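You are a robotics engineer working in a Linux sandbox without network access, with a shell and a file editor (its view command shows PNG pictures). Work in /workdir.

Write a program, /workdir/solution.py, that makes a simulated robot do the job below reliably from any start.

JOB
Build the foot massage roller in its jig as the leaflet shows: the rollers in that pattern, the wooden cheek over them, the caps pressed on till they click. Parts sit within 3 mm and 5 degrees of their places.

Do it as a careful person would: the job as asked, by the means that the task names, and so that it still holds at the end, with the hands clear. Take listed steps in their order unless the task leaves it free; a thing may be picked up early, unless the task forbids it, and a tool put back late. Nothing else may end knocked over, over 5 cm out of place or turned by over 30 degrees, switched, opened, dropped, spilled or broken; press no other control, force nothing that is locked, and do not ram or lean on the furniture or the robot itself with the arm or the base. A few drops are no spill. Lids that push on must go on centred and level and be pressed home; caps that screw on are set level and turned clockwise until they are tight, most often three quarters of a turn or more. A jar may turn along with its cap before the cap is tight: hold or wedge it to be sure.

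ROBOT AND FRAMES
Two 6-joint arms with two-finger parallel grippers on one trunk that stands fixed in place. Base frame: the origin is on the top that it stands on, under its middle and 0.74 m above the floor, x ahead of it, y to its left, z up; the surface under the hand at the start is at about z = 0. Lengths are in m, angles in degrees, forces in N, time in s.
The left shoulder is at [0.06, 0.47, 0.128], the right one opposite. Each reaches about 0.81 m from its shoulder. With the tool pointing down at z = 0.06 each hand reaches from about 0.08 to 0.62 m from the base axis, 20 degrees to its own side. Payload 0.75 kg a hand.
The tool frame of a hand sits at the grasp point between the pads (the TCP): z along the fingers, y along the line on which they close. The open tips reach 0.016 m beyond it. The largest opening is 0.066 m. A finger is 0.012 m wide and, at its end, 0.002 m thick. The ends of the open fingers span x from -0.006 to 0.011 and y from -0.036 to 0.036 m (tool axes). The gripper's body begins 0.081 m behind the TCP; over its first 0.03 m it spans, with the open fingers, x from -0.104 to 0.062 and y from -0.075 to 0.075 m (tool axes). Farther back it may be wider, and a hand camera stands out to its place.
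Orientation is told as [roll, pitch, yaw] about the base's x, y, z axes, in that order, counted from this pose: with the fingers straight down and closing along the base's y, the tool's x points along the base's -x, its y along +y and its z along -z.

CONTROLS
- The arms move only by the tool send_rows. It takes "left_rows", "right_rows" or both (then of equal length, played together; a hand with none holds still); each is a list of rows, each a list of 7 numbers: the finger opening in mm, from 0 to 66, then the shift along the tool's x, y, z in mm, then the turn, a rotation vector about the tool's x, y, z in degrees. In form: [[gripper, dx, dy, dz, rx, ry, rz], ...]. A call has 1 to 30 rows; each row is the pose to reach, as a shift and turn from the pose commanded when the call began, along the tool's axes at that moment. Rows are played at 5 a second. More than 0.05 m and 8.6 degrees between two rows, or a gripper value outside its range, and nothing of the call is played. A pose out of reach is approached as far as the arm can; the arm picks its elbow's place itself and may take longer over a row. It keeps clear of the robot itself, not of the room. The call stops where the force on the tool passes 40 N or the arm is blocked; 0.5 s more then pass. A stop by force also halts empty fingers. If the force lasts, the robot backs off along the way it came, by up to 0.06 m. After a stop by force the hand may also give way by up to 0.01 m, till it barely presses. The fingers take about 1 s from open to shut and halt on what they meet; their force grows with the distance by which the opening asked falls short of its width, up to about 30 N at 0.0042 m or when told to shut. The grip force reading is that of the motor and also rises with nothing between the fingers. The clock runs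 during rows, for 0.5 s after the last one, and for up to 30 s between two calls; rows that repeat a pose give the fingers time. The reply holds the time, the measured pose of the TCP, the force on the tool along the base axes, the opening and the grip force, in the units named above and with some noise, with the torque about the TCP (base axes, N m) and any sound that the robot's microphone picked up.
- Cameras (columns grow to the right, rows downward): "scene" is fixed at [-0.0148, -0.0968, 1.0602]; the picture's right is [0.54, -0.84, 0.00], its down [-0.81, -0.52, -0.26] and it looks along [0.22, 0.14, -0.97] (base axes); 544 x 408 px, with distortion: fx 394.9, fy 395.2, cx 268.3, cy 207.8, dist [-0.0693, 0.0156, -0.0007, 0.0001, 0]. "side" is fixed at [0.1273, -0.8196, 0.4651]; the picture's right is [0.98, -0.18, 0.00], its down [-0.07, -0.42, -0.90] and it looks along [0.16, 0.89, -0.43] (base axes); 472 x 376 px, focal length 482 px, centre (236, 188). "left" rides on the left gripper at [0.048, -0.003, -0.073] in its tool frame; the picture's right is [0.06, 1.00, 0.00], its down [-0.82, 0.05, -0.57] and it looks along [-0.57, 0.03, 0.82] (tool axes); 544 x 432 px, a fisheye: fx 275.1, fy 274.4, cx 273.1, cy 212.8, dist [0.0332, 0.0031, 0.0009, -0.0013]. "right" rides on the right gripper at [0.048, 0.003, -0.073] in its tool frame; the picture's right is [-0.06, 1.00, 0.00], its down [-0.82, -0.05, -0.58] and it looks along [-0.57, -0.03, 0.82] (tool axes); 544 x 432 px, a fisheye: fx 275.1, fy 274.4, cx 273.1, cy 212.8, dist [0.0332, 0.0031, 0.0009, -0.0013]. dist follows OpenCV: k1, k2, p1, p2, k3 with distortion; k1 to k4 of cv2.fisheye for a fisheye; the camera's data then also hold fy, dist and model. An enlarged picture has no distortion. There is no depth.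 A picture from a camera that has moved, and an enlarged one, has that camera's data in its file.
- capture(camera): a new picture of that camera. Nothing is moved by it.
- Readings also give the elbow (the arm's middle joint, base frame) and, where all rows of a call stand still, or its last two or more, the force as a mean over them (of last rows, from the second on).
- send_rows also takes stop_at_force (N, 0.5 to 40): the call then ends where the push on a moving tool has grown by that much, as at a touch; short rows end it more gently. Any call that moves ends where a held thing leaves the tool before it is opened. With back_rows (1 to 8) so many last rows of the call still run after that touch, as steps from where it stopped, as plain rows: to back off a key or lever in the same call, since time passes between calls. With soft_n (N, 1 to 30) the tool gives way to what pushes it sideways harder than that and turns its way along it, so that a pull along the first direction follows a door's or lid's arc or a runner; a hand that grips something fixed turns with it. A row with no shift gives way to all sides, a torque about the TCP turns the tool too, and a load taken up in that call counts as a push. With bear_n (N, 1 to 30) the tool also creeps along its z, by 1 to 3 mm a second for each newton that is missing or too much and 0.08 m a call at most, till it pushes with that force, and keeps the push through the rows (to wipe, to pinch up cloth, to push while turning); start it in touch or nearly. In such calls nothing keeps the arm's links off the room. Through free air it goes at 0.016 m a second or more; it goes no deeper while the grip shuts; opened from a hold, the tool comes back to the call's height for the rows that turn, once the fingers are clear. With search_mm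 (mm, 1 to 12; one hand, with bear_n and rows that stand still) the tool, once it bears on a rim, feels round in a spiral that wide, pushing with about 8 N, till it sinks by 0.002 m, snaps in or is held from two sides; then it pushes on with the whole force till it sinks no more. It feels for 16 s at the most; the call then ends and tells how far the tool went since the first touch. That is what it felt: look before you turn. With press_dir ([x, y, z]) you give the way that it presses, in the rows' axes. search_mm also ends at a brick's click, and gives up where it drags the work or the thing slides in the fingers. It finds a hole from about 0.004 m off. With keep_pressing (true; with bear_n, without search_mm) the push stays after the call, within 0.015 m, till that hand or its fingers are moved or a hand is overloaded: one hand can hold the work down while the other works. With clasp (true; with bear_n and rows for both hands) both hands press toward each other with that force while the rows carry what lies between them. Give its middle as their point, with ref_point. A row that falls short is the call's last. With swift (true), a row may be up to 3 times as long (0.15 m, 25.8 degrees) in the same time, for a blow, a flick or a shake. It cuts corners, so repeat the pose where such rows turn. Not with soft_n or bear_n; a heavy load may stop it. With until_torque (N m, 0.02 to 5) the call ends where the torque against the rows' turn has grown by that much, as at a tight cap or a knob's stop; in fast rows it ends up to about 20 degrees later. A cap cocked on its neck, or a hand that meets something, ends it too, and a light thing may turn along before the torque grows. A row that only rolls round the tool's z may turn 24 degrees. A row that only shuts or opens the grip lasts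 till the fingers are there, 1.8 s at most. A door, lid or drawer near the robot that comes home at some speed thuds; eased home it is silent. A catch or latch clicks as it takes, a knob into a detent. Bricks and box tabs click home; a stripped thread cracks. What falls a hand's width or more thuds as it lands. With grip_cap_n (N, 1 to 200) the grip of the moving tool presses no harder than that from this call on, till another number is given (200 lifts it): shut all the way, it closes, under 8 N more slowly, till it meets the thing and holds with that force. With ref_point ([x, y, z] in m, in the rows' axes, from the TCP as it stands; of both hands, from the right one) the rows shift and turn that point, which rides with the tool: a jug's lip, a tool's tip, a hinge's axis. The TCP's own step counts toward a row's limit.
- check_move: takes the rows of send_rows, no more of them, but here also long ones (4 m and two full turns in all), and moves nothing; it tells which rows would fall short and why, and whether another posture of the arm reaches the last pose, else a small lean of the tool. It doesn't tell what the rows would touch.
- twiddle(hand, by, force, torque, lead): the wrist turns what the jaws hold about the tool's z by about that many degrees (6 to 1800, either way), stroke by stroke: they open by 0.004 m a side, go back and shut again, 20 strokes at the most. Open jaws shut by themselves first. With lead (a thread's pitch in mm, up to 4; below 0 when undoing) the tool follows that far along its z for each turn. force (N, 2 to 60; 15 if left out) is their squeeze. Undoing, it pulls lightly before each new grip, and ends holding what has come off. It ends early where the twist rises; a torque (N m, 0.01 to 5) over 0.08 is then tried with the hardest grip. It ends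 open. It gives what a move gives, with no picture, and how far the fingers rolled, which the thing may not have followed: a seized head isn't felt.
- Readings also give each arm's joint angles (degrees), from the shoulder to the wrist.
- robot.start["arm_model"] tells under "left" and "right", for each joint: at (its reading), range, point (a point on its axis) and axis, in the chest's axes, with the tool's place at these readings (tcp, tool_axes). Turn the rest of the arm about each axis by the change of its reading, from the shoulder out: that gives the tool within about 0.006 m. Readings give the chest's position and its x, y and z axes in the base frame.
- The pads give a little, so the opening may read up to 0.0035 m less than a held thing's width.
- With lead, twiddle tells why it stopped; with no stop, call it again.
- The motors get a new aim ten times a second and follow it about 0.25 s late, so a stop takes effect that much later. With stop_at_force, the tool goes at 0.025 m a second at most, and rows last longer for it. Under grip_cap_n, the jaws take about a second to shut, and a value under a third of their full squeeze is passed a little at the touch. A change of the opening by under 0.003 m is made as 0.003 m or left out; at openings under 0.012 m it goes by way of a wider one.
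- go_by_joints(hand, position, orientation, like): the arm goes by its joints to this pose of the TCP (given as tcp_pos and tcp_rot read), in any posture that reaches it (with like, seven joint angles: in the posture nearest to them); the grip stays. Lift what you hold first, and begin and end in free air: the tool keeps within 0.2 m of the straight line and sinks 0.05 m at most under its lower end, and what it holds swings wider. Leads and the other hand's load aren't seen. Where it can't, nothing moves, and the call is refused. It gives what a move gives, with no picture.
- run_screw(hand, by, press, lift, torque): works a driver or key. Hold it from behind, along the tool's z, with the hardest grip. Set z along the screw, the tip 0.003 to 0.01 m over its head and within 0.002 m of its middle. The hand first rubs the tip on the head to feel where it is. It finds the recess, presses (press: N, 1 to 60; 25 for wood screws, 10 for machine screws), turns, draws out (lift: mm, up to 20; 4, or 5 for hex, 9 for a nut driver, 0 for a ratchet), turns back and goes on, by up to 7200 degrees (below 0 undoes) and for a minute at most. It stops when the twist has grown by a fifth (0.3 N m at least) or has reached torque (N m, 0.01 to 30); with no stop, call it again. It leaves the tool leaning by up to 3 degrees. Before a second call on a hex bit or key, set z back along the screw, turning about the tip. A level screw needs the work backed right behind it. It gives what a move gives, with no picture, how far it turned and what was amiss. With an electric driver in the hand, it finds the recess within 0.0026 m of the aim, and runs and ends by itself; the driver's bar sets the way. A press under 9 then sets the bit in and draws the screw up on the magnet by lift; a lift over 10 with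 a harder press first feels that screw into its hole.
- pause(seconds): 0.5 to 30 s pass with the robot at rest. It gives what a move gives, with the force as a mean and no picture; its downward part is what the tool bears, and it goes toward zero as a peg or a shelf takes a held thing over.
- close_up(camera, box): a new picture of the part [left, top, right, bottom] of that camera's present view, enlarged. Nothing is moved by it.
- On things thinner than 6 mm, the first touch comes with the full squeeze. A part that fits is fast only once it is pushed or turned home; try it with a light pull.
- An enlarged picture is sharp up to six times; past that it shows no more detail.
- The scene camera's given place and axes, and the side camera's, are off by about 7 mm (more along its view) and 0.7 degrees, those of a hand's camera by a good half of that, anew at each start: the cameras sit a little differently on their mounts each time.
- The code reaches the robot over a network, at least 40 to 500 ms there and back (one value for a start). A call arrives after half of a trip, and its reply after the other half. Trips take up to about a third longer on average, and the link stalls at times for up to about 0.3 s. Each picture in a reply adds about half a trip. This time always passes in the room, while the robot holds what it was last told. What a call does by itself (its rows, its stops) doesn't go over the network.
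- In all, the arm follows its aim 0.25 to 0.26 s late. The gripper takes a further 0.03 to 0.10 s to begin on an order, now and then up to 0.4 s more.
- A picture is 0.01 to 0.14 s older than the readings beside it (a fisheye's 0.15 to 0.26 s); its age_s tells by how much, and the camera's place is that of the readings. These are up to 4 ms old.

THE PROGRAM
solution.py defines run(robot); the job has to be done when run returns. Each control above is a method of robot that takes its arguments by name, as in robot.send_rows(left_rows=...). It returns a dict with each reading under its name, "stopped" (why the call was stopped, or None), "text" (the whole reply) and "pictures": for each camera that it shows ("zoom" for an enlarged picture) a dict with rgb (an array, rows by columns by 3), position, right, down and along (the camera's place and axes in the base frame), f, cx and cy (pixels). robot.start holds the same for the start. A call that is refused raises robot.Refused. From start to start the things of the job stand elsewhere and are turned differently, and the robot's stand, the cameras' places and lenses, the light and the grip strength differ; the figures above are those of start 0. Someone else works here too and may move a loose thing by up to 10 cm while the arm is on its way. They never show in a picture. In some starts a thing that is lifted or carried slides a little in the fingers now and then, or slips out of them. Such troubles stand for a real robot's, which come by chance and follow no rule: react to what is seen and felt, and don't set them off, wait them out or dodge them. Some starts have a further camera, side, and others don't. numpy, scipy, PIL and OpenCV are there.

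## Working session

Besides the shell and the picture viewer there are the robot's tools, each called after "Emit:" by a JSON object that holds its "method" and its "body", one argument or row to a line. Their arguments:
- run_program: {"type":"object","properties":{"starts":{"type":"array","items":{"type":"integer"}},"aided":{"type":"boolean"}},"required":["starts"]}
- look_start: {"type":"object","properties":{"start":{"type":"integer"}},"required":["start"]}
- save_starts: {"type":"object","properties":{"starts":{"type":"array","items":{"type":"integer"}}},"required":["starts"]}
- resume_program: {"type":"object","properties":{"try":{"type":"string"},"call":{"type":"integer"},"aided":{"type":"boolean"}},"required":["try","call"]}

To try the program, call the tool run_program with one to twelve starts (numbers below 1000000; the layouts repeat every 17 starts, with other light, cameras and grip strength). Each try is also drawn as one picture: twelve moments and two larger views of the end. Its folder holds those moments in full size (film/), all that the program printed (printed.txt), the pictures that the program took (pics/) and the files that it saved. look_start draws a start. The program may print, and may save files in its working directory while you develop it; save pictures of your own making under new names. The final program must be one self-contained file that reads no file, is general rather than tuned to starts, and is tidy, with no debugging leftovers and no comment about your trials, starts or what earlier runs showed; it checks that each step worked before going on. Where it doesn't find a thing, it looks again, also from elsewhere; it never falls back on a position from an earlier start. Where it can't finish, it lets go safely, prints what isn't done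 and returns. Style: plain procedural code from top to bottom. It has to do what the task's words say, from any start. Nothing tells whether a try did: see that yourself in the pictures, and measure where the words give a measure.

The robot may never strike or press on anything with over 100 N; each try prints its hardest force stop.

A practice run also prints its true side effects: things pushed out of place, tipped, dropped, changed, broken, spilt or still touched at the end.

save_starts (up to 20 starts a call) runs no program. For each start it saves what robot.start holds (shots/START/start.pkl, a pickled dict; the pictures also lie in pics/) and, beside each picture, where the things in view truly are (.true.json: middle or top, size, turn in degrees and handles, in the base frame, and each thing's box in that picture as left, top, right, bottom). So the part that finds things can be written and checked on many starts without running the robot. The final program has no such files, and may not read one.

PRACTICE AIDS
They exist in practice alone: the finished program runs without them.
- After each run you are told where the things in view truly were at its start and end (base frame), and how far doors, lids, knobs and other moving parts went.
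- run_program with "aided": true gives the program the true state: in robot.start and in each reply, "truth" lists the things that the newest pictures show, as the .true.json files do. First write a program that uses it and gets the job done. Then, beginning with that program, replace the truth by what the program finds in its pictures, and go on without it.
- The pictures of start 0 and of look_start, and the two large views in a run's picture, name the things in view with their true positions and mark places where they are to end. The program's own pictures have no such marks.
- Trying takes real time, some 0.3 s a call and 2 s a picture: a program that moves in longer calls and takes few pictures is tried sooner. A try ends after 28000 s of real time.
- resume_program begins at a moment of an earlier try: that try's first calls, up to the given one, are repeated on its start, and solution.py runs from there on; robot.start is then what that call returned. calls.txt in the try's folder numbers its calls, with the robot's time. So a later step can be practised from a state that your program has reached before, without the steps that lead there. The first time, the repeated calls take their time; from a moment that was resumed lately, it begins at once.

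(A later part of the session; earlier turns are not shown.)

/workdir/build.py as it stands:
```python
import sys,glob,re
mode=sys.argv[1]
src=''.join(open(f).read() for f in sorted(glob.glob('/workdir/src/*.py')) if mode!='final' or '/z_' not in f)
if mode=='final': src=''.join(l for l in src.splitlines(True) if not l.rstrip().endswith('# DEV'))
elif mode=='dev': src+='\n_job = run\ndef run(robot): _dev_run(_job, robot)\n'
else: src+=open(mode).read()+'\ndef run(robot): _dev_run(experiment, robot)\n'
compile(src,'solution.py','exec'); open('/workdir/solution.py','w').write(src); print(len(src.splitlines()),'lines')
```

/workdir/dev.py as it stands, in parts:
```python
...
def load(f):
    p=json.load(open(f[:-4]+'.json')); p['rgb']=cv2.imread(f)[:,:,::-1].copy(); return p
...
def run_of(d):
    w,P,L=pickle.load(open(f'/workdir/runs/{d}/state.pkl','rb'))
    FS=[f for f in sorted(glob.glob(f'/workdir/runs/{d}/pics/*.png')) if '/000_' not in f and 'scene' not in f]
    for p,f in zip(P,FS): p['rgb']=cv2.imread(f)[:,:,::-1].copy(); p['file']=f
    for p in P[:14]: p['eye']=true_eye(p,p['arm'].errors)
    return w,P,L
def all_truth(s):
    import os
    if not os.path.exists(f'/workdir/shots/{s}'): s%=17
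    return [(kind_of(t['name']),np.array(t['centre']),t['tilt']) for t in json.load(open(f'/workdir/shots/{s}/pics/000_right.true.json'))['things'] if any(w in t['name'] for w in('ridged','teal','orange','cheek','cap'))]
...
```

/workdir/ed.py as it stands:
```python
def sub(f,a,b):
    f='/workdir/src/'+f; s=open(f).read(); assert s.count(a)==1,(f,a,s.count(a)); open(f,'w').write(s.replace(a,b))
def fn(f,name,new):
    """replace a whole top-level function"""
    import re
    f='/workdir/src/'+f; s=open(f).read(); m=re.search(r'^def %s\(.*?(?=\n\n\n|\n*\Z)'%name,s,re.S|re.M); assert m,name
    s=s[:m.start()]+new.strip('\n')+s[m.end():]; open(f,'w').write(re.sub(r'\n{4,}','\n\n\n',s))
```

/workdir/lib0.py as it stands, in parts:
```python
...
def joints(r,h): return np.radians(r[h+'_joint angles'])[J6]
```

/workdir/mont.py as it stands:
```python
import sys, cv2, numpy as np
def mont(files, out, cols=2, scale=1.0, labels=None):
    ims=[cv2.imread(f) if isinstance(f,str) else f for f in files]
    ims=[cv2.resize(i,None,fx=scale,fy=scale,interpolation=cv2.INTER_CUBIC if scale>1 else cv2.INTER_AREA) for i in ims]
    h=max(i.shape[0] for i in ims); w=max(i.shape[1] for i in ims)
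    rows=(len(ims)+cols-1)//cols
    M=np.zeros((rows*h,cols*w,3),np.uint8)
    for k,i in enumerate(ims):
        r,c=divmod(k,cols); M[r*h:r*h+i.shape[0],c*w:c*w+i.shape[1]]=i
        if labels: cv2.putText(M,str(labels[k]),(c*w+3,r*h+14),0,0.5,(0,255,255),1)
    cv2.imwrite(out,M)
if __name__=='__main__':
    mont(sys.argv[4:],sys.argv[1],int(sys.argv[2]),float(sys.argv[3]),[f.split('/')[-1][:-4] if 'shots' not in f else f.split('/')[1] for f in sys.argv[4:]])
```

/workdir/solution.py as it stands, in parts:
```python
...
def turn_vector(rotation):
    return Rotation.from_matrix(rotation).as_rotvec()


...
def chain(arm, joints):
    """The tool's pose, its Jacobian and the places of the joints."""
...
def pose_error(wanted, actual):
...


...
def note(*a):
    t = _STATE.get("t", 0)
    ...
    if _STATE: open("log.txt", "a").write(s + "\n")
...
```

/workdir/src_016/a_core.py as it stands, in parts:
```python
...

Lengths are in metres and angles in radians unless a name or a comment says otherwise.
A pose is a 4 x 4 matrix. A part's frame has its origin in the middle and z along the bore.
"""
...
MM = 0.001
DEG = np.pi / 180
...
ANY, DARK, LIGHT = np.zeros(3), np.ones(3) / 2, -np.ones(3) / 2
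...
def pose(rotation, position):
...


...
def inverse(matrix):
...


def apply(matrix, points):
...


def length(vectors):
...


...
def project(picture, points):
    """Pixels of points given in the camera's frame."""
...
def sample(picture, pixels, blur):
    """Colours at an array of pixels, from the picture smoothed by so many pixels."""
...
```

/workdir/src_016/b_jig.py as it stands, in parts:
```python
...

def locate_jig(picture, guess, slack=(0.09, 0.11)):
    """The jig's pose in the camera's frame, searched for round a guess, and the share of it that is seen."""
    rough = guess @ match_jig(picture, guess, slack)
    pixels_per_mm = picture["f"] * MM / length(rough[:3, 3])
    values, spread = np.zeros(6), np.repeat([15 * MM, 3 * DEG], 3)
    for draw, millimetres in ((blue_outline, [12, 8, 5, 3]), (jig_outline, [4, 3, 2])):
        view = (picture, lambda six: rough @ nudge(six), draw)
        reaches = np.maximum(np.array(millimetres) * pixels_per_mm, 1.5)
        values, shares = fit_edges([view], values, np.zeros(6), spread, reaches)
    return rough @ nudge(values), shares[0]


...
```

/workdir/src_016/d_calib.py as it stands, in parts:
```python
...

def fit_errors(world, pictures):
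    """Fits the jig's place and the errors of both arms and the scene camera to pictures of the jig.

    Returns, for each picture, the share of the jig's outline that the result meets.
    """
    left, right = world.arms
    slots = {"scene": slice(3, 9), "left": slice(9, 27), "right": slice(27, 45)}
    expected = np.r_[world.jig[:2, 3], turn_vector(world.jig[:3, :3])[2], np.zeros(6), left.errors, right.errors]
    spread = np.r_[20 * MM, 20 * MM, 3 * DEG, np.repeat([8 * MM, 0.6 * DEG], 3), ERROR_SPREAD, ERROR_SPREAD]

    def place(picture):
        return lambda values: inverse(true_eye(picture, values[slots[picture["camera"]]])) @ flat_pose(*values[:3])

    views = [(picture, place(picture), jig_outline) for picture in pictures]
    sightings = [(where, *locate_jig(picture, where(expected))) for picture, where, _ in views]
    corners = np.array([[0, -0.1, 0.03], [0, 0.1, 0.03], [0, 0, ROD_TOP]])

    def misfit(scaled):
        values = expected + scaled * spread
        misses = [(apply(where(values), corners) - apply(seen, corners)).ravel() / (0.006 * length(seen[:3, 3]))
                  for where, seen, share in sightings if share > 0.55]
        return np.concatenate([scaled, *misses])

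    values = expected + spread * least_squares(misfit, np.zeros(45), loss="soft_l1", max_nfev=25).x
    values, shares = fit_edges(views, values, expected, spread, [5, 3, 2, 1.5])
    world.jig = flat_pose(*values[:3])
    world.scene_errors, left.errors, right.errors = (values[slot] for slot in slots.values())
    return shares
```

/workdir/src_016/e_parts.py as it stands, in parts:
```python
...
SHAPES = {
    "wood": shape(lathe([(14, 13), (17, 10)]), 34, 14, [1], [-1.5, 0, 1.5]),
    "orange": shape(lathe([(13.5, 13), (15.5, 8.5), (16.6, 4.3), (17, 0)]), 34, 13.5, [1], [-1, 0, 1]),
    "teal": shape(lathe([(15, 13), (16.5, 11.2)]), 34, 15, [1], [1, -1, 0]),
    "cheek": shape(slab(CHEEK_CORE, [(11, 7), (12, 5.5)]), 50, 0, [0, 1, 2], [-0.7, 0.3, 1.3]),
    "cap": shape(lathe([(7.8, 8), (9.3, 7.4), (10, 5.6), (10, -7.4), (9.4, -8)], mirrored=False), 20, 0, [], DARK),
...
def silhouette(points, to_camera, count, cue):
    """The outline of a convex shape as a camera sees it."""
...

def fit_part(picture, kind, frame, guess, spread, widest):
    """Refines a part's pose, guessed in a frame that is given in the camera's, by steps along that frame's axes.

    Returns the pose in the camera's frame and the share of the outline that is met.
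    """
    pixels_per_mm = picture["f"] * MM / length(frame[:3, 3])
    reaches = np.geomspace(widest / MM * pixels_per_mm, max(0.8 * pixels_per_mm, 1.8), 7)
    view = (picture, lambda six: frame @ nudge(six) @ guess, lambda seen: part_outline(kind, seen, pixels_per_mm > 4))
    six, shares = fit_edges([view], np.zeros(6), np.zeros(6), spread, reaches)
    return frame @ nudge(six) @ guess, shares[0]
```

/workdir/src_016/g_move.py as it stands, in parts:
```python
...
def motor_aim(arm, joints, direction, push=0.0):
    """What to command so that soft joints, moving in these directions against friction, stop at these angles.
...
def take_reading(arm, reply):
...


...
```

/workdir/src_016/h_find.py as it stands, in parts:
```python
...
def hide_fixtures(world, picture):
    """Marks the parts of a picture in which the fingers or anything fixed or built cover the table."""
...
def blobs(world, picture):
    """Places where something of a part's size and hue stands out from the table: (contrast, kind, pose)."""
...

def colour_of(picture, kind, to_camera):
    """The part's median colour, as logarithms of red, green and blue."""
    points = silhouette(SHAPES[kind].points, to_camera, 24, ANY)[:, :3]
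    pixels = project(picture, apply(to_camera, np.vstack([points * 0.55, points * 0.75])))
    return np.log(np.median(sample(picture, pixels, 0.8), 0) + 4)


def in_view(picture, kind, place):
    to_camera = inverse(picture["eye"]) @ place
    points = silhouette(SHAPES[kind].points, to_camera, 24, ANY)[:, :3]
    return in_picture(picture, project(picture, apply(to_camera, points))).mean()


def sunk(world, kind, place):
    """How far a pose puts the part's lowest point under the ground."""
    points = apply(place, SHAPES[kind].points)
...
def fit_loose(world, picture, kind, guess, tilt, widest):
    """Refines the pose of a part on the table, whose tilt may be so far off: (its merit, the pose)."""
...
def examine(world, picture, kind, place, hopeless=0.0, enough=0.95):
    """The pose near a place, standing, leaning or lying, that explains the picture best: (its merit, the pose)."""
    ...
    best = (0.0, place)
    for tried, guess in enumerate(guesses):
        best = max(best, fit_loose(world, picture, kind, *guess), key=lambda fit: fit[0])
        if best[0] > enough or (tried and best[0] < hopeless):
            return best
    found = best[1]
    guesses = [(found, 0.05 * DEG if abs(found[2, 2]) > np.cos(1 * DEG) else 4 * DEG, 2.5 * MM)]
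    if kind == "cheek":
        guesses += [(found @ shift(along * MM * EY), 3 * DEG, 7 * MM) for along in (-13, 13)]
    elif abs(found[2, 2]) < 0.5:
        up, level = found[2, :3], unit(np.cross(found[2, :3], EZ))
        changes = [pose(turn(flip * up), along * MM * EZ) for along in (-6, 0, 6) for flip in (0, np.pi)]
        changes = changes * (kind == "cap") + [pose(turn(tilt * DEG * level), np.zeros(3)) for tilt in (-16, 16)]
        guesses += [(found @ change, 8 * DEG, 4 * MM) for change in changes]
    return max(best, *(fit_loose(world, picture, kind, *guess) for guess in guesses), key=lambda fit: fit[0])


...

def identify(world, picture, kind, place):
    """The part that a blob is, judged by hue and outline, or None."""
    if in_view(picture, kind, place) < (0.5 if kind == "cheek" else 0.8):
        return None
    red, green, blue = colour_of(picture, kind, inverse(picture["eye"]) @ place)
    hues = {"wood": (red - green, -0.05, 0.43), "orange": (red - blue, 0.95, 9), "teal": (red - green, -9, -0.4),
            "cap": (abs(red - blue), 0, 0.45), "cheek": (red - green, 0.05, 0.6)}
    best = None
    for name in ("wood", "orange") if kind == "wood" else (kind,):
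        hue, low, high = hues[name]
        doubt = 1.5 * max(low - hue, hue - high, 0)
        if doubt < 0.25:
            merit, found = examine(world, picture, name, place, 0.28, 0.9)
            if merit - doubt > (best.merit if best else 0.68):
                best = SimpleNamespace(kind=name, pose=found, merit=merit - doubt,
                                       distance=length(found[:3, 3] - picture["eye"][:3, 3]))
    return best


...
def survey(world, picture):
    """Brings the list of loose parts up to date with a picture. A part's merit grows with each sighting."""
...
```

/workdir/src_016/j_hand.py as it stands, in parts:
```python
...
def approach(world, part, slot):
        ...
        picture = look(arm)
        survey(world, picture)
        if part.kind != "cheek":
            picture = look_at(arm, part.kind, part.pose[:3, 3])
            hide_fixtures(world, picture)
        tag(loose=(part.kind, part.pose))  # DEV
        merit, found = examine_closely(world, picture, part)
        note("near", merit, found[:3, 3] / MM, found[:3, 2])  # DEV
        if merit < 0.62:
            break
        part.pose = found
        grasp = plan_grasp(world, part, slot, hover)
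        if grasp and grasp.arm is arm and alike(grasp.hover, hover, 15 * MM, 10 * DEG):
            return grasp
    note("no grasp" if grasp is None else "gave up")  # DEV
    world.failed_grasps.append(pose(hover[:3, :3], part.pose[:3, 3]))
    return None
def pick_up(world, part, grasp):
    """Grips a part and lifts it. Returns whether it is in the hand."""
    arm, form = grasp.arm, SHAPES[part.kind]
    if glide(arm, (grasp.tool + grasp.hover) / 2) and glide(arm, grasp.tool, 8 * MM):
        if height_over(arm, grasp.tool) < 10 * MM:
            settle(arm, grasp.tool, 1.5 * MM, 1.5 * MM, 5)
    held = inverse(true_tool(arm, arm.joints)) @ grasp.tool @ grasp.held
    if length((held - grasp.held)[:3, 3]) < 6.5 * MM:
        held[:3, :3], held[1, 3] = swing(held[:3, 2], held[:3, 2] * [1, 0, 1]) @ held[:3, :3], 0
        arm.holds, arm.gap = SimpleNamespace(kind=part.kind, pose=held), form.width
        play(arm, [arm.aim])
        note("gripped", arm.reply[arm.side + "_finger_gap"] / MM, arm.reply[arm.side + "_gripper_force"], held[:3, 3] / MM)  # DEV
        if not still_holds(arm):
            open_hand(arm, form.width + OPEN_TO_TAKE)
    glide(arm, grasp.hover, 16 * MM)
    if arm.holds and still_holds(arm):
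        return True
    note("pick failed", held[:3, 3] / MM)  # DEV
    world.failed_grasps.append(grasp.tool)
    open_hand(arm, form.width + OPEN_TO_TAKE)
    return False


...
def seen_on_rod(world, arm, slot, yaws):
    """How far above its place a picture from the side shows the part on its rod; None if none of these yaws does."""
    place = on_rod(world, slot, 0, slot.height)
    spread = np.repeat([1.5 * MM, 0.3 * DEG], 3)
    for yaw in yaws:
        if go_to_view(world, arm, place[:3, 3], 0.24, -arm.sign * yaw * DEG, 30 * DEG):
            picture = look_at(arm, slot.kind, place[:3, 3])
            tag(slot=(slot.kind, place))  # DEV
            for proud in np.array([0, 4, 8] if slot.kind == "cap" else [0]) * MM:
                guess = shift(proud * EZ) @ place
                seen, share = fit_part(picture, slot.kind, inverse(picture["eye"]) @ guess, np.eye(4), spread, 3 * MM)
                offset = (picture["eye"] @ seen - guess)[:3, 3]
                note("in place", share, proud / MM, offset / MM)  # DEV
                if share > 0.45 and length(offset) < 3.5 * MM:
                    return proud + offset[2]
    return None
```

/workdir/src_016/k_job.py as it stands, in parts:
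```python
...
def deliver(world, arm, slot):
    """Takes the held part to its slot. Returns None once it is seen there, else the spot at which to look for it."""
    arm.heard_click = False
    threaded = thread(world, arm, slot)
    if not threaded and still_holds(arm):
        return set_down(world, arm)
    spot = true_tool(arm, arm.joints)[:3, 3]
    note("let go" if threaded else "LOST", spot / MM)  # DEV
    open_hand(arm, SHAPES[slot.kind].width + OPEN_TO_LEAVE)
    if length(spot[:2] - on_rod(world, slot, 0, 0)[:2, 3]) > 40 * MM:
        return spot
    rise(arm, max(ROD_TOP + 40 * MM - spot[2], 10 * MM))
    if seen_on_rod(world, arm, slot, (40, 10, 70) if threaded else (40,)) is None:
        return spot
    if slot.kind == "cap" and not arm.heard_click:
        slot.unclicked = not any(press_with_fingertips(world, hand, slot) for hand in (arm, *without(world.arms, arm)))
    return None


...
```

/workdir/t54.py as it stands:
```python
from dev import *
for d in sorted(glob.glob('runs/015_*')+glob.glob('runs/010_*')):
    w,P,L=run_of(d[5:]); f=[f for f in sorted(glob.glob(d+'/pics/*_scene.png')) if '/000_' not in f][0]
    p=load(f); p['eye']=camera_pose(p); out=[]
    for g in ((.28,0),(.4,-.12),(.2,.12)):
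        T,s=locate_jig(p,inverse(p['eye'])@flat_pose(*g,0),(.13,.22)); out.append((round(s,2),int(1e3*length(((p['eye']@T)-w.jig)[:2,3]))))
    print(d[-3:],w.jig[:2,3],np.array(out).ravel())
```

```bash
cd /workdir && cat > t56.py <<'EOF'
from dev import *
import sys
H={}
for d in sorted(glob.glob('runs/01[056]_*'))[int(sys.argv[1])::2]:
    w,P,L=run_of(d[5:]); TH=all_truth(int(d[-3:])); w.built=[]
    n=next(i for i,p in enumerate(P) if 'loose' in p)-1
    for p in P[:n]:
        p['arm'].gap=p['gap']; hide_fixtures(w,p)
        for c,k,T in blobs(w,p):
            if k!='wood' or in_view(p,k,T)<.8: continue
            m=[kk for kk,x,_ in TH if length(x[:2]-T[:2,3])<.02]
            r,g,b=colour_of(p,k,inverse(p['eye'])@T)
            H.setdefault(m[0] if m else 'none',[]).append((r-g,r-b,int(d[-3:])))
pickle.dump(H,open(f'v/h{sys.argv[1]}.pkl','wb'))
EOF
(python3 t56.py 0 &) ; python3 t56.py 1; sleep 15; python3 - <<'EOF'
import pickle,numpy as np
np.set_printoptions(precision=2,suppress=True)
A=[pickle.load(open(f'/workdir/v/h{i}.pkl','rb')) for i in (0,1)]
for k in ('wood','orange','cheek','none'):
    v=np.array(A[0].get(k,[])+A[1].get(k,[])); q=[0,.5,2,50,98,99.5,100]
    print(k,len(v),'r-g',np.percentile(v[:,0],q),'r-b',np.percentile(v[:,1],q),'mean',np.percentile(v[:,:2].mean(1),q))
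EOF
```

```text
wood 1027 r-g [-0.02  0.02  0.05  0.23  0.33  0.35  0.37] r-b [0.08 0.22 0.3  0.65 0.85 0.9  1.  ] mean [0.03 0.12 0.18 0.44 0.58 0.62 0.68]
orange 273 r-g [0.1  0.15 0.35 0.58 0.67 0.69 0.71] r-b [0.43 0.56 0.82 1.38 1.63 1.68 1.75] mean [0.27 0.35 0.61 0.99 1.14 1.17 1.18]
cheek 2 r-g [0.32 0.32 0.32 0.35 0.38 0.38 0.38] r-b [0.62 0.62 0.62 0.71 0.8  0.8  0.8 ] mean [0.47 0.47 0.47 0.53 0.59 0.59 0.59]
none 220 r-g [-0.05 -0.01  0.    0.18  0.37  0.41  0.41] r-b [-0.02  0.01  0.15  0.41  0.8   0.84  0.84] mean [-0.02 -0.    0.09  0.3   0.57  0.62  0.62]
```

```bash
cd /workdir && python3 - <<'EOF'
from ed import *
fn('h_find.py','colour_of','''
def colour_of(picture, kind, to_camera):
    """The part's median colour, as logarithms of red, green and blue."""
    points = silhouette(SHAPES[kind].points, to_camera, 24, ANY)[:, :3]
    pixels = project(picture, apply(to_camera, np.vstack([points * 0.55, points * 0.75])))
    return np.log(np.median(sample(picture, pixels, 0.8), 0) + 4)


def hue_doubt(picture, kind, place):
    """What a fit's merit loses because the colour at its pose is not that of such a part."""
    red, green, blue = colour_of(picture, kind, inverse(picture["eye"]) @ place)
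    hue, low, high = {"wood": (red - blue, 0.15, 1), "orange": (red - blue, 1.05, 9), "teal": (green - red, 0.4, 9),
                      "cap": (red - blue, -0.45, 0.45), "cheek": (red - green, 0.05, 0.6)}[kind]
    return 1.5 * max(low - hue, hue - high, 0)
''')
fn('h_find.py','identify','''
def identify(world, picture, kind, place):
    """The part that a blob is, judged by hue and outline, or None."""
    if in_view(picture, kind, place) < (0.5 if kind == "cheek" else 0.8):
        return None
    best = None
    for name in ("wood", "orange") if kind == "wood" else (kind,):
        if hue_doubt(picture, name, place) < 0.35:
            merit, found = examine(world, picture, name, place, 0.28, 0.9)
            merit -= hue_doubt(picture, name, found)
            if merit > (best.merit if best else 0.68):
                distance = length(found[:3, 3] - picture["eye"][:3, 3])
                best = SimpleNamespace(kind=name, pose=found, merit=merit, distance=distance)
    return best
''')
sub('j_hand.py','        if merit < 0.62:','        if merit - hue_doubt(picture, part.kind, found) < 0.62:')
sub('j_hand.py','''    """How far above its place a picture from the side shows the part on its rod; None if none of these yaws does."""''',
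 '''    """Whether a picture from the side, at one of these yaws, shows the part in its place; a cap may stand proud."""''')
sub('j_hand.py','''                    return proud + offset[2]
    return None''','''                    return True
    return False''')
sub('k_job.py','if seen_on_rod(world, arm, slot, (40, 10, 70) if threaded else (40,)) is None:','if not seen_on_rod(world, arm, slot, (40, 10, 70) if threaded else (40,)):')
EOF
cat > t57.py <<'EOF'
from dev import *
import sys
tot=np.zeros(2,int)
for d in sorted(glob.glob('runs/01[056]_*'))[int(sys.argv[1])::2]:
    w,P,L=run_of(d[5:]); TH=all_truth(int(d[-3:])); w.built=[]; w.parts=[]
    n=next(i for i,p in enumerate(P) if 'loose' in p)-1
    for p in P[:n]: p['arm'].gap=p['gap']; survey(w,p)
    used=set(); out=[]
    for q in w.parts:
        i=min(range(len(TH)),key=lambda i:length(TH[i][1][:2]-q.pose[:2,3])); kk,x,tilt=TH[i]
        if kk!=q.kind or length(x[:2]-q.pose[:2,3])>.025: out.append(f'FP {q.kind} {q.pose[:3,3]} m{q.merit:.2f}')
        else: used.add(i)
    dz=[]
    for p in P:
        if 'loose' in p:
            k,T=p['loose']; m,F=fit_loose(w,p,k,T,3*DEG,4*MM)
            if m>.75: dz.append(hue_doubt(p,k,F))
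    print(d[-3:],'miss',[TH[i][0] for i in range(len(TH)) if i not in used],out,'doubt max %.2f'%max(dz),flush=True)
EOF
(timeout 570 python3 t57.py 0 > v/o1.txt 2>&1 &) ; timeout 570 python3 t57.py 1 > v/o2.txt 2>&1; sleep 8; cat v/o1.txt v/o2.txt
```

```text
102 miss [] [] doubt max 0.00
104 miss [] [] doubt max 0.00
107 miss [] [] doubt max 0.00
113 miss [] [] doubt max 0.00
115 miss [] [] doubt max 0.00
205 miss [] [] doubt max 0.00
207 miss [] [] doubt max 0.00
210 miss [] [] doubt max 0.00
213 miss [] [] doubt max 0.00
217 miss [] [] doubt max 0.00
219 miss [] [] doubt max 0.00
222 miss [] [] doubt max 0.00
229 miss [] [] doubt max 0.00
235 miss [] [] doubt max 0.00
103 miss [] [] doubt max 0.00
106 miss [] [] doubt max 0.00
109 miss [] [] doubt max 0.00
114 miss [] [] doubt max 0.00
116 miss [] ['FP cap [ 0.499 -0.432  0.007] m1.00'] doubt max 0.00
206 miss [] ['FP cap [ 0.447 -0.414  0.013] m0.73'] doubt max 0.00
208 miss [] ['FP cap [ 0.339 -0.066  0.018] m0.07'] doubt max 0.00
212 miss [] [] doubt max 0.00
214 miss [] [] doubt max 0.00
218 miss [] [] doubt max 0.00
220 miss [] [] doubt max 0.00
225 miss [] [] doubt max 0.00
231 miss ['cheek'] ['FP cap [0.22  0.167 0.016] m0.15', 'FP cap [0.214 0.445 0.016] m0.73'] doubt max 0.00
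237 miss [] [] doubt max 0.00
```

```bash
cd /workdir && cat > t49.py <<'EOF'
from dev import *
w,P,L=run_of('016_start231'); w.parts=[]; w.built=[]
c=[x for k,x,t in all_truth(231) if k=='cheek'][0]; n=next(i for i,p in enumerate(P) if 'loose' in p)-1; print(n)
for i,p in enumerate(P):
    p['arm'].gap=p['gap']
    if p.get('model')!='fisheye' or 'slot' in p or 'held' in p: continue
    hide_fixtures(w,p)
    for con,k,T in blobs(w,p):
        if k=='cheek' and length(T[:2,3]-c[:2])<.06:
            m,F=examine(w,p,k,T,.28,.9)
            print(i,'%.2f'%con,T[:2,3],in_view(p,k,T),'%.2f'%m,F[:3,3],hue_doubt(p,k,T),hue_doubt(p,k,F))
EOF
python3 t49.py
```

```text
26
5 0.90 [0.338 0.387] 1.0 0.57 [0.345 0.393 0.017] 0.0 0.0
21 0.92 [0.341 0.393] 1.0 0.65 [0.368 0.411 0.017] 0.0 0.0
22 0.89 [0.341 0.393] 1.0 0.59 [0.355 0.401 0.016] 0.0 0.0
23 0.84 [0.349 0.396] 1.0 0.54 [0.349 0.395 0.016] 0.0 0.0
25 0.96 [0.346 0.39 ] 1.0 0.54 [0.347 0.395 0.017] 0.0 0.0
100 0.54 [0.329 0.383] 0.9583333333333334 0.56 [0.329 0.379 0.015] 0.0 0.0
101 0.84 [0.344 0.392] 0.9583333333333334 0.54 [0.345 0.393 0.016] 0.0 0.0
103 0.97 [0.34  0.385] 1.0 0.56 [0.329 0.381 0.016] 0.0 0.0
115 0.59 [0.378 0.422] 0.875 0.94 [0.372 0.41  0.016] 0.0 0.0
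116 0.61 [0.385 0.424] 0.75 0.90 [0.373 0.412 0.017] 0.0 0.0
```

```bash
cd /workdir && python3 - <<'EOF'
from ed import *
sub('h_find.py','for along in (-13, 13)]','for along in range(-54, 55, 12)]')
EOF
python3 t49.py; cat > t58.py <<'EOF'
from dev import *
import sys
for d in sorted(glob.glob('runs/01[056]_*'))[int(sys.argv[1])::2]:
    w,P,L=run_of(d[5:]); w.built=[]; w.parts=[]; c=[x for k,x,t in all_truth(int(d[-3:])) if k=='cheek'][0]
    n=next(i for i,p in enumerate(P) if 'loose' in p)-1; out=[]
    for p in P[:n]:
        p['arm'].gap=p['gap']; hide_fixtures(w,p)
        for con,k,T in blobs(w,p):
            if k=='cheek':
                q=identify(w,p,k,T); near=length(T[:2,3]-c[:2])<.07
                if q: out.append('%s%.2f/%d'%('' if near else 'FP',q.merit,1e3*length(q.pose[:2,3]-c[:2])))
                elif near and in_view(p,k,T)>.5: out.append('-')
    print(d[-3:],' '.join(out),flush=True)
EOF
(timeout 500 python3 t58.py 0 > v/o1.txt 2>&1 &) ; timeout 500 python3 t58.py 1 > v/o2.txt 2>&1; sleep 8; cat v/o1.txt v/o2.txt
```

```text
26
5 0.90 [0.338 0.387] 1.0 0.98 [0.374 0.416 0.017] 0.0 0.0
21 0.92 [0.341 0.393] 1.0 0.99 [0.374 0.415 0.015] 0.0 0.0
22 0.89 [0.341 0.393] 1.0 0.94 [0.371 0.414 0.016] 0.0 0.0
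23 0.84 [0.349 0.396] 1.0 0.98 [0.371 0.413 0.017] 0.0 0.0
25 0.96 [0.346 0.39 ] 1.0 1.00 [0.372 0.416 0.017] 0.0 0.0
100 0.54 [0.329 0.383] 0.9583333333333334 0.99 [0.372 0.414 0.015] 0.0 0.0
101 0.84 [0.344 0.392] 0.9583333333333334 0.88 [0.371 0.413 0.016] 0.0 0.0
103 0.97 [0.34  0.385] 1.0 1.00 [0.372 0.415 0.017] 0.0 0.0
115 0.59 [0.378 0.422] 0.875 0.94 [0.372 0.41  0.015] 0.0 0.0
116 0.61 [0.385 0.424] 0.75 0.91 [0.372 0.412 0.017] 0.0 0.0
102 1.00/3 0.94/2
104 1.00/4 1.00/5
107 0.92/4 0.91/4 0.99/5 1.00/5
113 0.95/2 0.95/2 0.99/2 0.98/2 0.99/2 1.00/2 0.98/2 - 1.00/2
115 - 0.87/2
205 1.00/4
207 0.90/1 1.00/2
210 1.00/6
213 0.98/5
217 0.78/1
219 0.96/4 0.99/5 0.99/5
222 1.00/2
229 0.93/1 -
235 1.00/3
103 1.00/3 1.00/3 1.00/4
106 0.97/7 1.00/7 0.97/9 0.97/10
109 0.91/4 0.99/5 0.99/4 -
114 0.94/2 0.95/2 1.00/3 -
116 1.00/4
206 0.99/4 1.00/5
208 0.97/7 0.97/8
212 0.91/2 0.92/2 -
214 1.00/1 1.00/2
218 0.95/3
220 0.94/3 0.95/2 0.96/3 0.99/3 0.99/4 1.00/4
225 0.99/7 0.98/9 0.98/10
231 0.98/0 0.99/1 0.94/2 0.98/2 1.00/1
237 0.92/3 0.91/3 0.93/3 0.87/3 0.88/3 1.00/3 0.99/5 0.97/4 0.98/4 0.94/3
```

```bash
cd /workdir && python3 - <<'EOF'
from ed import *
fn('g_move.py','play','''
def send(arm, rows):
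    """Sends the rows of one call. Returns whether they ran to their end."""
    try:
        reply = take_reading(arm, arm.robot.send_rows(**{arm.side + "_rows": np.array(rows).tolist()}))
    except arm.robot.Refused:
        return False
    note("STOP", reply["stopped"], arm.joints / DEG) if reply["stopped"] or "out of reach" in reply["text"] else None  # DEV
    return not reply["stopped"] and "out of reach" not in reply["text"]


def play(arm, aims):
    """Commands a list of joint angles, a row each. Returns whether they were played to the end."""
    poses, opening = [chain(arm, arm.aim)[0]], 0 if arm.holds else min(arm.gap / MM, 66)
    for before, after in zip([arm.aim, *aims], aims):
        change = pose_error(chain(arm, after)[0], poses[-1])
        count = int(max(length(change[:3]) / (45 * MM), length(change[3:]) / (7.8 * DEG))) + 1
        poses += [chain(arm, joints)[0] for joints in np.linspace(before, after, count + 1)[1:]]
    for first in range(0, len(poses) - 1, 22):
        steps = [inverse(poses[first]) @ later for later in poses[first + 1:first + 23]]
        if not send(arm, [[opening, *step[:3, 3] / MM, *turn_vector(step[:3, :3]) / DEG] for step in steps]):
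            arm.aim, arm.adrift = motor_aim(arm, arm.joints, 0), True
            return False
    arm.aim = aims[-1]
    return True
''')
EOF
python3 build.py final; cat > lint.py <<'EOF'
import ast,builtins,re
src=open('/workdir/solution.py').read(); t=ast.parse(src)
loads={n.id for n in ast.walk(t) if isinstance(n,ast.Name) and isinstance(n.ctx,ast.Load)}
top=set()
for n in t.body:
    if isinstance(n,ast.FunctionDef): top.add(n.name)
    elif isinstance(n,(ast.Import,ast.ImportFrom)): top|={(a.asname or a.name) for a in n.names}
    elif isinstance(n,ast.Assign): top|={m.id for x in n.targets for m in ast.walk(x) if isinstance(m,ast.Name)}
print('unused top',top-loads)
for f in t.body:
    if isinstance(f,ast.FunctionDef):
        st={n.id for n in ast.walk(f) if isinstance(n,ast.Name) and isinstance(n.ctx,ast.Store)}|{a.arg for a in ast.walk(f) if isinstance(a,ast.arg)}|{g.name for g in ast.walk(f) if isinstance(g,ast.FunctionDef) and g is not f}
        ld={n.id for n in ast.walk(f) if isinstance(n,ast.Name) and isinstance(n.ctx,ast.Load)}
        if st-ld-{'_'}: print(f.name,'unused',st-ld-{'_'})
        if ld-st-top-set(dir(builtins)): print(f.name,'UNDEFINED',ld-st-top-set(dir(builtins)))
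        if st&top: print(f.name,'shadows',st&top)
for i,l in enumerate(src.splitlines(),1):
    if len(l)>120 or re.search(r'DEV|note\(|open\(|pickle',l): print(i,l[:100])
EOF
python3 lint.py; grep -n -B3 "^# ------" solution.py | head -60
```

```text
1639 lines
unused top set()
find_edges shadows {'reach'}
fit_edges shadows {'reach'}
silhouette shadows {'run'}
45-BLUE = np.array([1.5, 0, -1.5])
46-
47-
48:# ---------------------------------------------------------------- geometry
--
103-    return turn(unit(np.cross(a, b) + 1e-9 * EX) * angle_between(a, b))
104-
105-
106:# ---------------------------------------------------------------- cameras and edges
--
230-    return values, shares
231-
232-
233:# ---------------------------------------------------------------- the jig and the leaflet
--
334-            for x in (-15 * MM, 15 * MM) for y in (-15 * MM, 15 * MM) for yaw in (-4 * DEG, 4 * DEG)]
335-    world.leaflet = leaflet_pose(world.jig, max(fits, key=lambda fit: sum(fit[1]))[0])
336-
337:# ---------------------------------------------------------------- the arms
--
399-        joints = np.clip(joints + step * min(1, 0.4 / abs(step).max()), *arm.limits.T)
400-    return joints, False
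401-
402:# ---------------------------------------------------------------- the hand's shape, in the tool's frame
--
454-        hide(picture, apply(to_camera, finger_points(arm.gap) * [1, sign, 1]))
455-
456-
457:# ---------------------------------------------------------------- calibration
--
519-    world.scene_errors, left.errors, right.errors = (values[slot] for slot in slots.values())
520-    return shares
521-
522:# ---------------------------------------------------------------- the parts
--
595-    six, shares = fit_edges([view], np.zeros(6), np.zeros(6), spread, reaches)
596-    return frame @ nudge(six) @ guess, shares[0]
597-
598:# ---------------------------------------------------------------- what the hands must keep clear of
--
671-    from_upper_arm = length(hand - shoulder - along[:, None] * upper_arm) - UPPER_ARM_ZONE
672-    return min(from_foot.min(), from_upper_arm.min(), clearance(np.linspace(elbow, wrist, 16), blocks) - FOREARM_RADIUS)
673-
674:# ---------------------------------------------------------------- moving
--
890-    picture["eye"] = true_eye(picture, arm.errors)
891-    return picture
892-
893:# ---------------------------------------------------------------- finding parts
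--
1075-            known.merit -= 0.7
1076-    world.parts = [part for part in world.parts if part.merit > 0] + sightings
1077-
1078:# ---------------------------------------------------------------- getting to know the table
--
1184-        if knows_of(world, kinds):
1185-            break
1186-
1187:# ---------------------------------------------------------------- planning a grasp
--
```

```bash
cd /workdir && python3 - <<'EOF'
import re
from ed import *
def within(f,name,pairs):
    s=open('/workdir/src/'+f).read(); m=re.search(r'^def %s\(.*?(?=\n\n\n|\n*\Z)'%name,s,re.S|re.M); b=m.group(0)
    for a,c in pairs: b=re.sub(a,c,b)
    open('/workdir/src/'+f,'w').write(s[:m.start()]+b+s[m.end():])
within('a_core.py','find_edges',[(r'\breach\b','span'),('within span','within a span')])
within('a_core.py','fit_edges',[(r'\breach\b','span'),(r'\breaches\b','spans'),('Each of the spans','Each of the search spans')])
within('b_jig.py','locate_jig',[(r'\breaches\b','spans')])
within('e_parts.py','fit_part',[(r'\breaches\b','spans')])
within('e_parts.py','silhouette',[(r'\brun\b','walked')])
within('d_calib.py','fit_errors',[(r'\bslots\b','sections'),(r'\bslot\b','section')])
sub('a_core.py','''
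Lengths are in metres''','''
Both hands first look at the jig from several sides, which gives its place and the errors of their own joints.
Each part is then found by its hue and outline, measured from close by and again in the hand, threaded onto its
rod and checked there in a picture; a cap is pressed till its click is heard.

Lengths are in metres''')
s=open('build.py').read()
s=s.replace("compile(src","src=re.sub(r'\\n\\n+# -----',r'\\n\\n\\n# -----',src)\ncompile(src")
open('build.py','w').write(s)
EOF
python3 build.py final; python3 lint.py; sed -n 1,50p solution.py; sed -n '/^# -* the job/,$p' solution.py; python3 t54.py | head -3; timeout 300 python3 t48.py 010_start102
```

```text
1653 lines
unused top {'run'}
"""Builds the foot massage roller in its jig: twelve rollers, the top cheek, three caps.

Both hands first look at the jig from several sides, which gives its place and the errors of their own joints.
Each part is then found by its hue and outline, measured from close by and again in the hand, threaded onto its
rod and checked there in a picture; a cap is pressed till its click is heard.

Lengths are in metres and angles in radians unless a name or a comment says otherwise.
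A pose is a 4 x 4 matrix. A part's frame has its origin in the middle and z along the bore.
"""
from functools import lru_cache
from itertools import islice
from types import SimpleNamespace

import cv2
import numpy as np
from scipy.optimize import least_squares
from scipy.spatial import ConvexHull
from scipy.spatial.transform import Rotation

MM = 0.001
DEG = np.pi / 180
EX, EY, EZ = np.eye(3)
TOOL_DOWN = np.diag([-1.0, 1.0, -1.0])

# The leaflet's pattern, layer by layer from below, for each of the rods.
ROD_NAMES = ("right", "middle", "left")
LAYERS = [("wood", "orange", "wood"),
          ("teal", "wood", "teal"),
          ("teal", "wood", "teal"),
          ("wood", "orange", "wood")]

# The jig, about the foot of its middle rod on the table; the rods stand in a row along y.
MAT_MIDDLE, MAT_HALF, MAT_TOP = np.array([10, 0]) * MM, np.array([135, 430]) * MM, 8 * MM
PLATE_HALF, PLATE_TOP = np.array([45, 110]) * MM, 27 * MM
FRAME_HALF, FRAME_TOP = np.array([33.5, 96.55]) * MM, 38.55 * MM
POCKET_HALF, STACK_FOOT = np.array([25.75, 88.9]) * MM, 42 * MM
ROD_PITCH, ROD_RADIUS, ROD_TIP_RADIUS, ROD_TOP = 55 * MM, 4 * MM, 2.67 * MM, 171.8 * MM
CAP_SEAT = ROD_TOP - 3 * MM

# The bench, from the jig: its top, a post, and the lower front edge of the shelf that the posts carry.
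BENCH_HALF, BENCH_POST, SHELF_CORNER = np.array([0.4, 0.6]), np.array([0.375, 0.445, 0]), np.array([0.18, 0, 0.46])

# The leaflet stands behind the jig. Its frame has its origin in the middle of its foot and x up the sheet.
LEAFLET_PLACE, LEAFLET_LEAN, LEAFLET_HALF = np.array([180 * MM, 0, 0]), 60 * DEG, np.array([150, 210]) * MM
PRINTED_CHEEK = np.array([44.5, -103, 0]) * MM, np.array([25.5, 92]) * MM

# Colour cues: weights of red, green and blue that rise on leaving a thing across its outline.
ANY, DARK, LIGHT = np.zeros(3), np.ones(3) / 2, -np.ones(3) / 2
BLUE = np.array([1.5, 0, -1.5])

# ---------------------------------------------------------------- the job

def list_slots():
    """Every part's kind, rod and height, in the order of the leaflet."""
    roller = 2 * SHAPES["wood"].half[2]
    slots = [(kind, rod, STACK_FOOT + (level + 0.5) * roller)
             for level, layer in enumerate(LAYERS) for rod, kind in enumerate(layer)]
    slots += [("cheek", 1, STACK_FOOT + len(LAYERS) * roller + SHAPES["cheek"].half[2])]
    slots += [("cap", rod, CAP_SEAT) for rod in range(3)]
    return [SimpleNamespace(kind=kind, rod=rod, height=height, costs={}, unclicked=False)
            for kind, rod, height in slots]


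def choose_part(world, slots):
    """The loose part for the first of these slots: the parts of a kind share out the rods from right to left."""
    kind = slots[0].kind
    rods = sorted(slot.rod for slot in slots if slot.kind == kind)
    parts = sorted((part for part in world.parts if part.kind == kind), key=lambda part: -part.merit)[:len(rods)]
    parts.sort(key=lambda part: part.pose[1, 3])
    shares = np.linspace(0, len(parts) - 1, len(rods))
    wanted = np.mean([share for share, rod in zip(shares, rods) if rod == slots[0].rod])

    def trouble(index):
        failures = sum(length((failed - parts[index].pose)[:2, 3]) < 30 * MM for failed in world.failed_grasps)
        return abs(index - wanted) + 0.8 * failures

    return parts[min(range(len(parts)), key=trouble)] if parts else None


def deliver(world, arm, slot):
    """Takes the held part to its slot. Returns None once it is seen there, else the spot at which to look for it."""
    arm.heard_click = False
    threaded = thread(world, arm, slot)
    if not threaded and still_holds(arm):
        return set_down(world, arm)
    spot = true_tool(arm, arm.joints)[:3, 3]
    open_hand(arm, SHAPES[slot.kind].width + OPEN_TO_LEAVE)
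    if length(spot[:2] - on_rod(world, slot, 0, 0)[:2, 3]) > 40 * MM:
        return spot
    rise(arm, max(ROD_TOP + 40 * MM - spot[2], 10 * MM))
    if not seen_on_rod(world, arm, slot, (40, 10, 70) if threaded else (40,)):
        return spot
    if slot.kind == "cap" and not arm.heard_click:
        slot.unclicked = not any(press_with_fingertips(world, hand, slot) for hand in (arm, *without(world.arms, arm)))
    return None


def fill_slot(world, slots):
    """Gets a part into the first of these slots. Returns whether it is there."""
    slot = slots[0]
    for _ in range(10):
        sweep(world, SWEEP, [slot.kind])
        sweep(world, WIDE_SWEEP, [slot.kind])
        part = choose_part(world, slots)
        if part is None:
            return False
        grasp = approach(world, part, slot)
        picked = grasp is not None and pick_up(world, part, grasp)
        world.parts = without(world.parts, part)
        spot = deliver(world, grasp.arm, slot) if picked else part.pose[:3, 3]
        if spot is None:
            world.built.append(SimpleNamespace(kind=slot.kind, pose=on_rod(world, slot, 0, slot.height)))
            return True
        look_round(world, spot, [later.kind for later in slots if later.kind == slot.kind])
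    return False


def run(robot):
    world = SimpleNamespace(robot=robot, arms=[make_arm(robot, side) for side in ("left", "right")],
                            jig=flat_pose(0.28, 0, 0), parts=[], built=[], failed_grasps=[])
    world.leaflet = leaflet_pose(world.jig, LEAFLET_PLACE)
    slots = list_slots()
    empty = list(slots)
    if any(calibrate(world) for _ in range(3)):
        sweep(world, SWEEP, [slot.kind for slot in slots])
        while empty and fill_slot(world, empty):
            empty.pop(0)
    for arm in world.arms:
        park(world, arm)
    faults = [f"no {slot.kind} put on the {ROD_NAMES[slot.rod]} rod" for slot in empty]
    faults += [f"no click from the cap on the {ROD_NAMES[slot.rod]} rod" for slot in slots if slot.unclicked]
    print(f"Not done: {'; '.join(faults)}." if faults else "The foot massage roller is built.")
102 [0.302 0.031] [ 0.97 24.    0.97 24.    0.97 24.  ]
103 [ 0.25  -0.023] [ 0.81 21.    0.8  21.    0.81 21.  ]
104 [ 0.301 -0.072] [ 0.72 10.    0.72 10.    0.72 10.  ]
010_start102 14 10 missing [] []
```

```bash
cd /workdir && cp solution.py final_017.py && cp -r src src_017 && md5sum solution.py
```

```text
942b346b2bad25a25570cdbeff06f6f5  solution.py
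```

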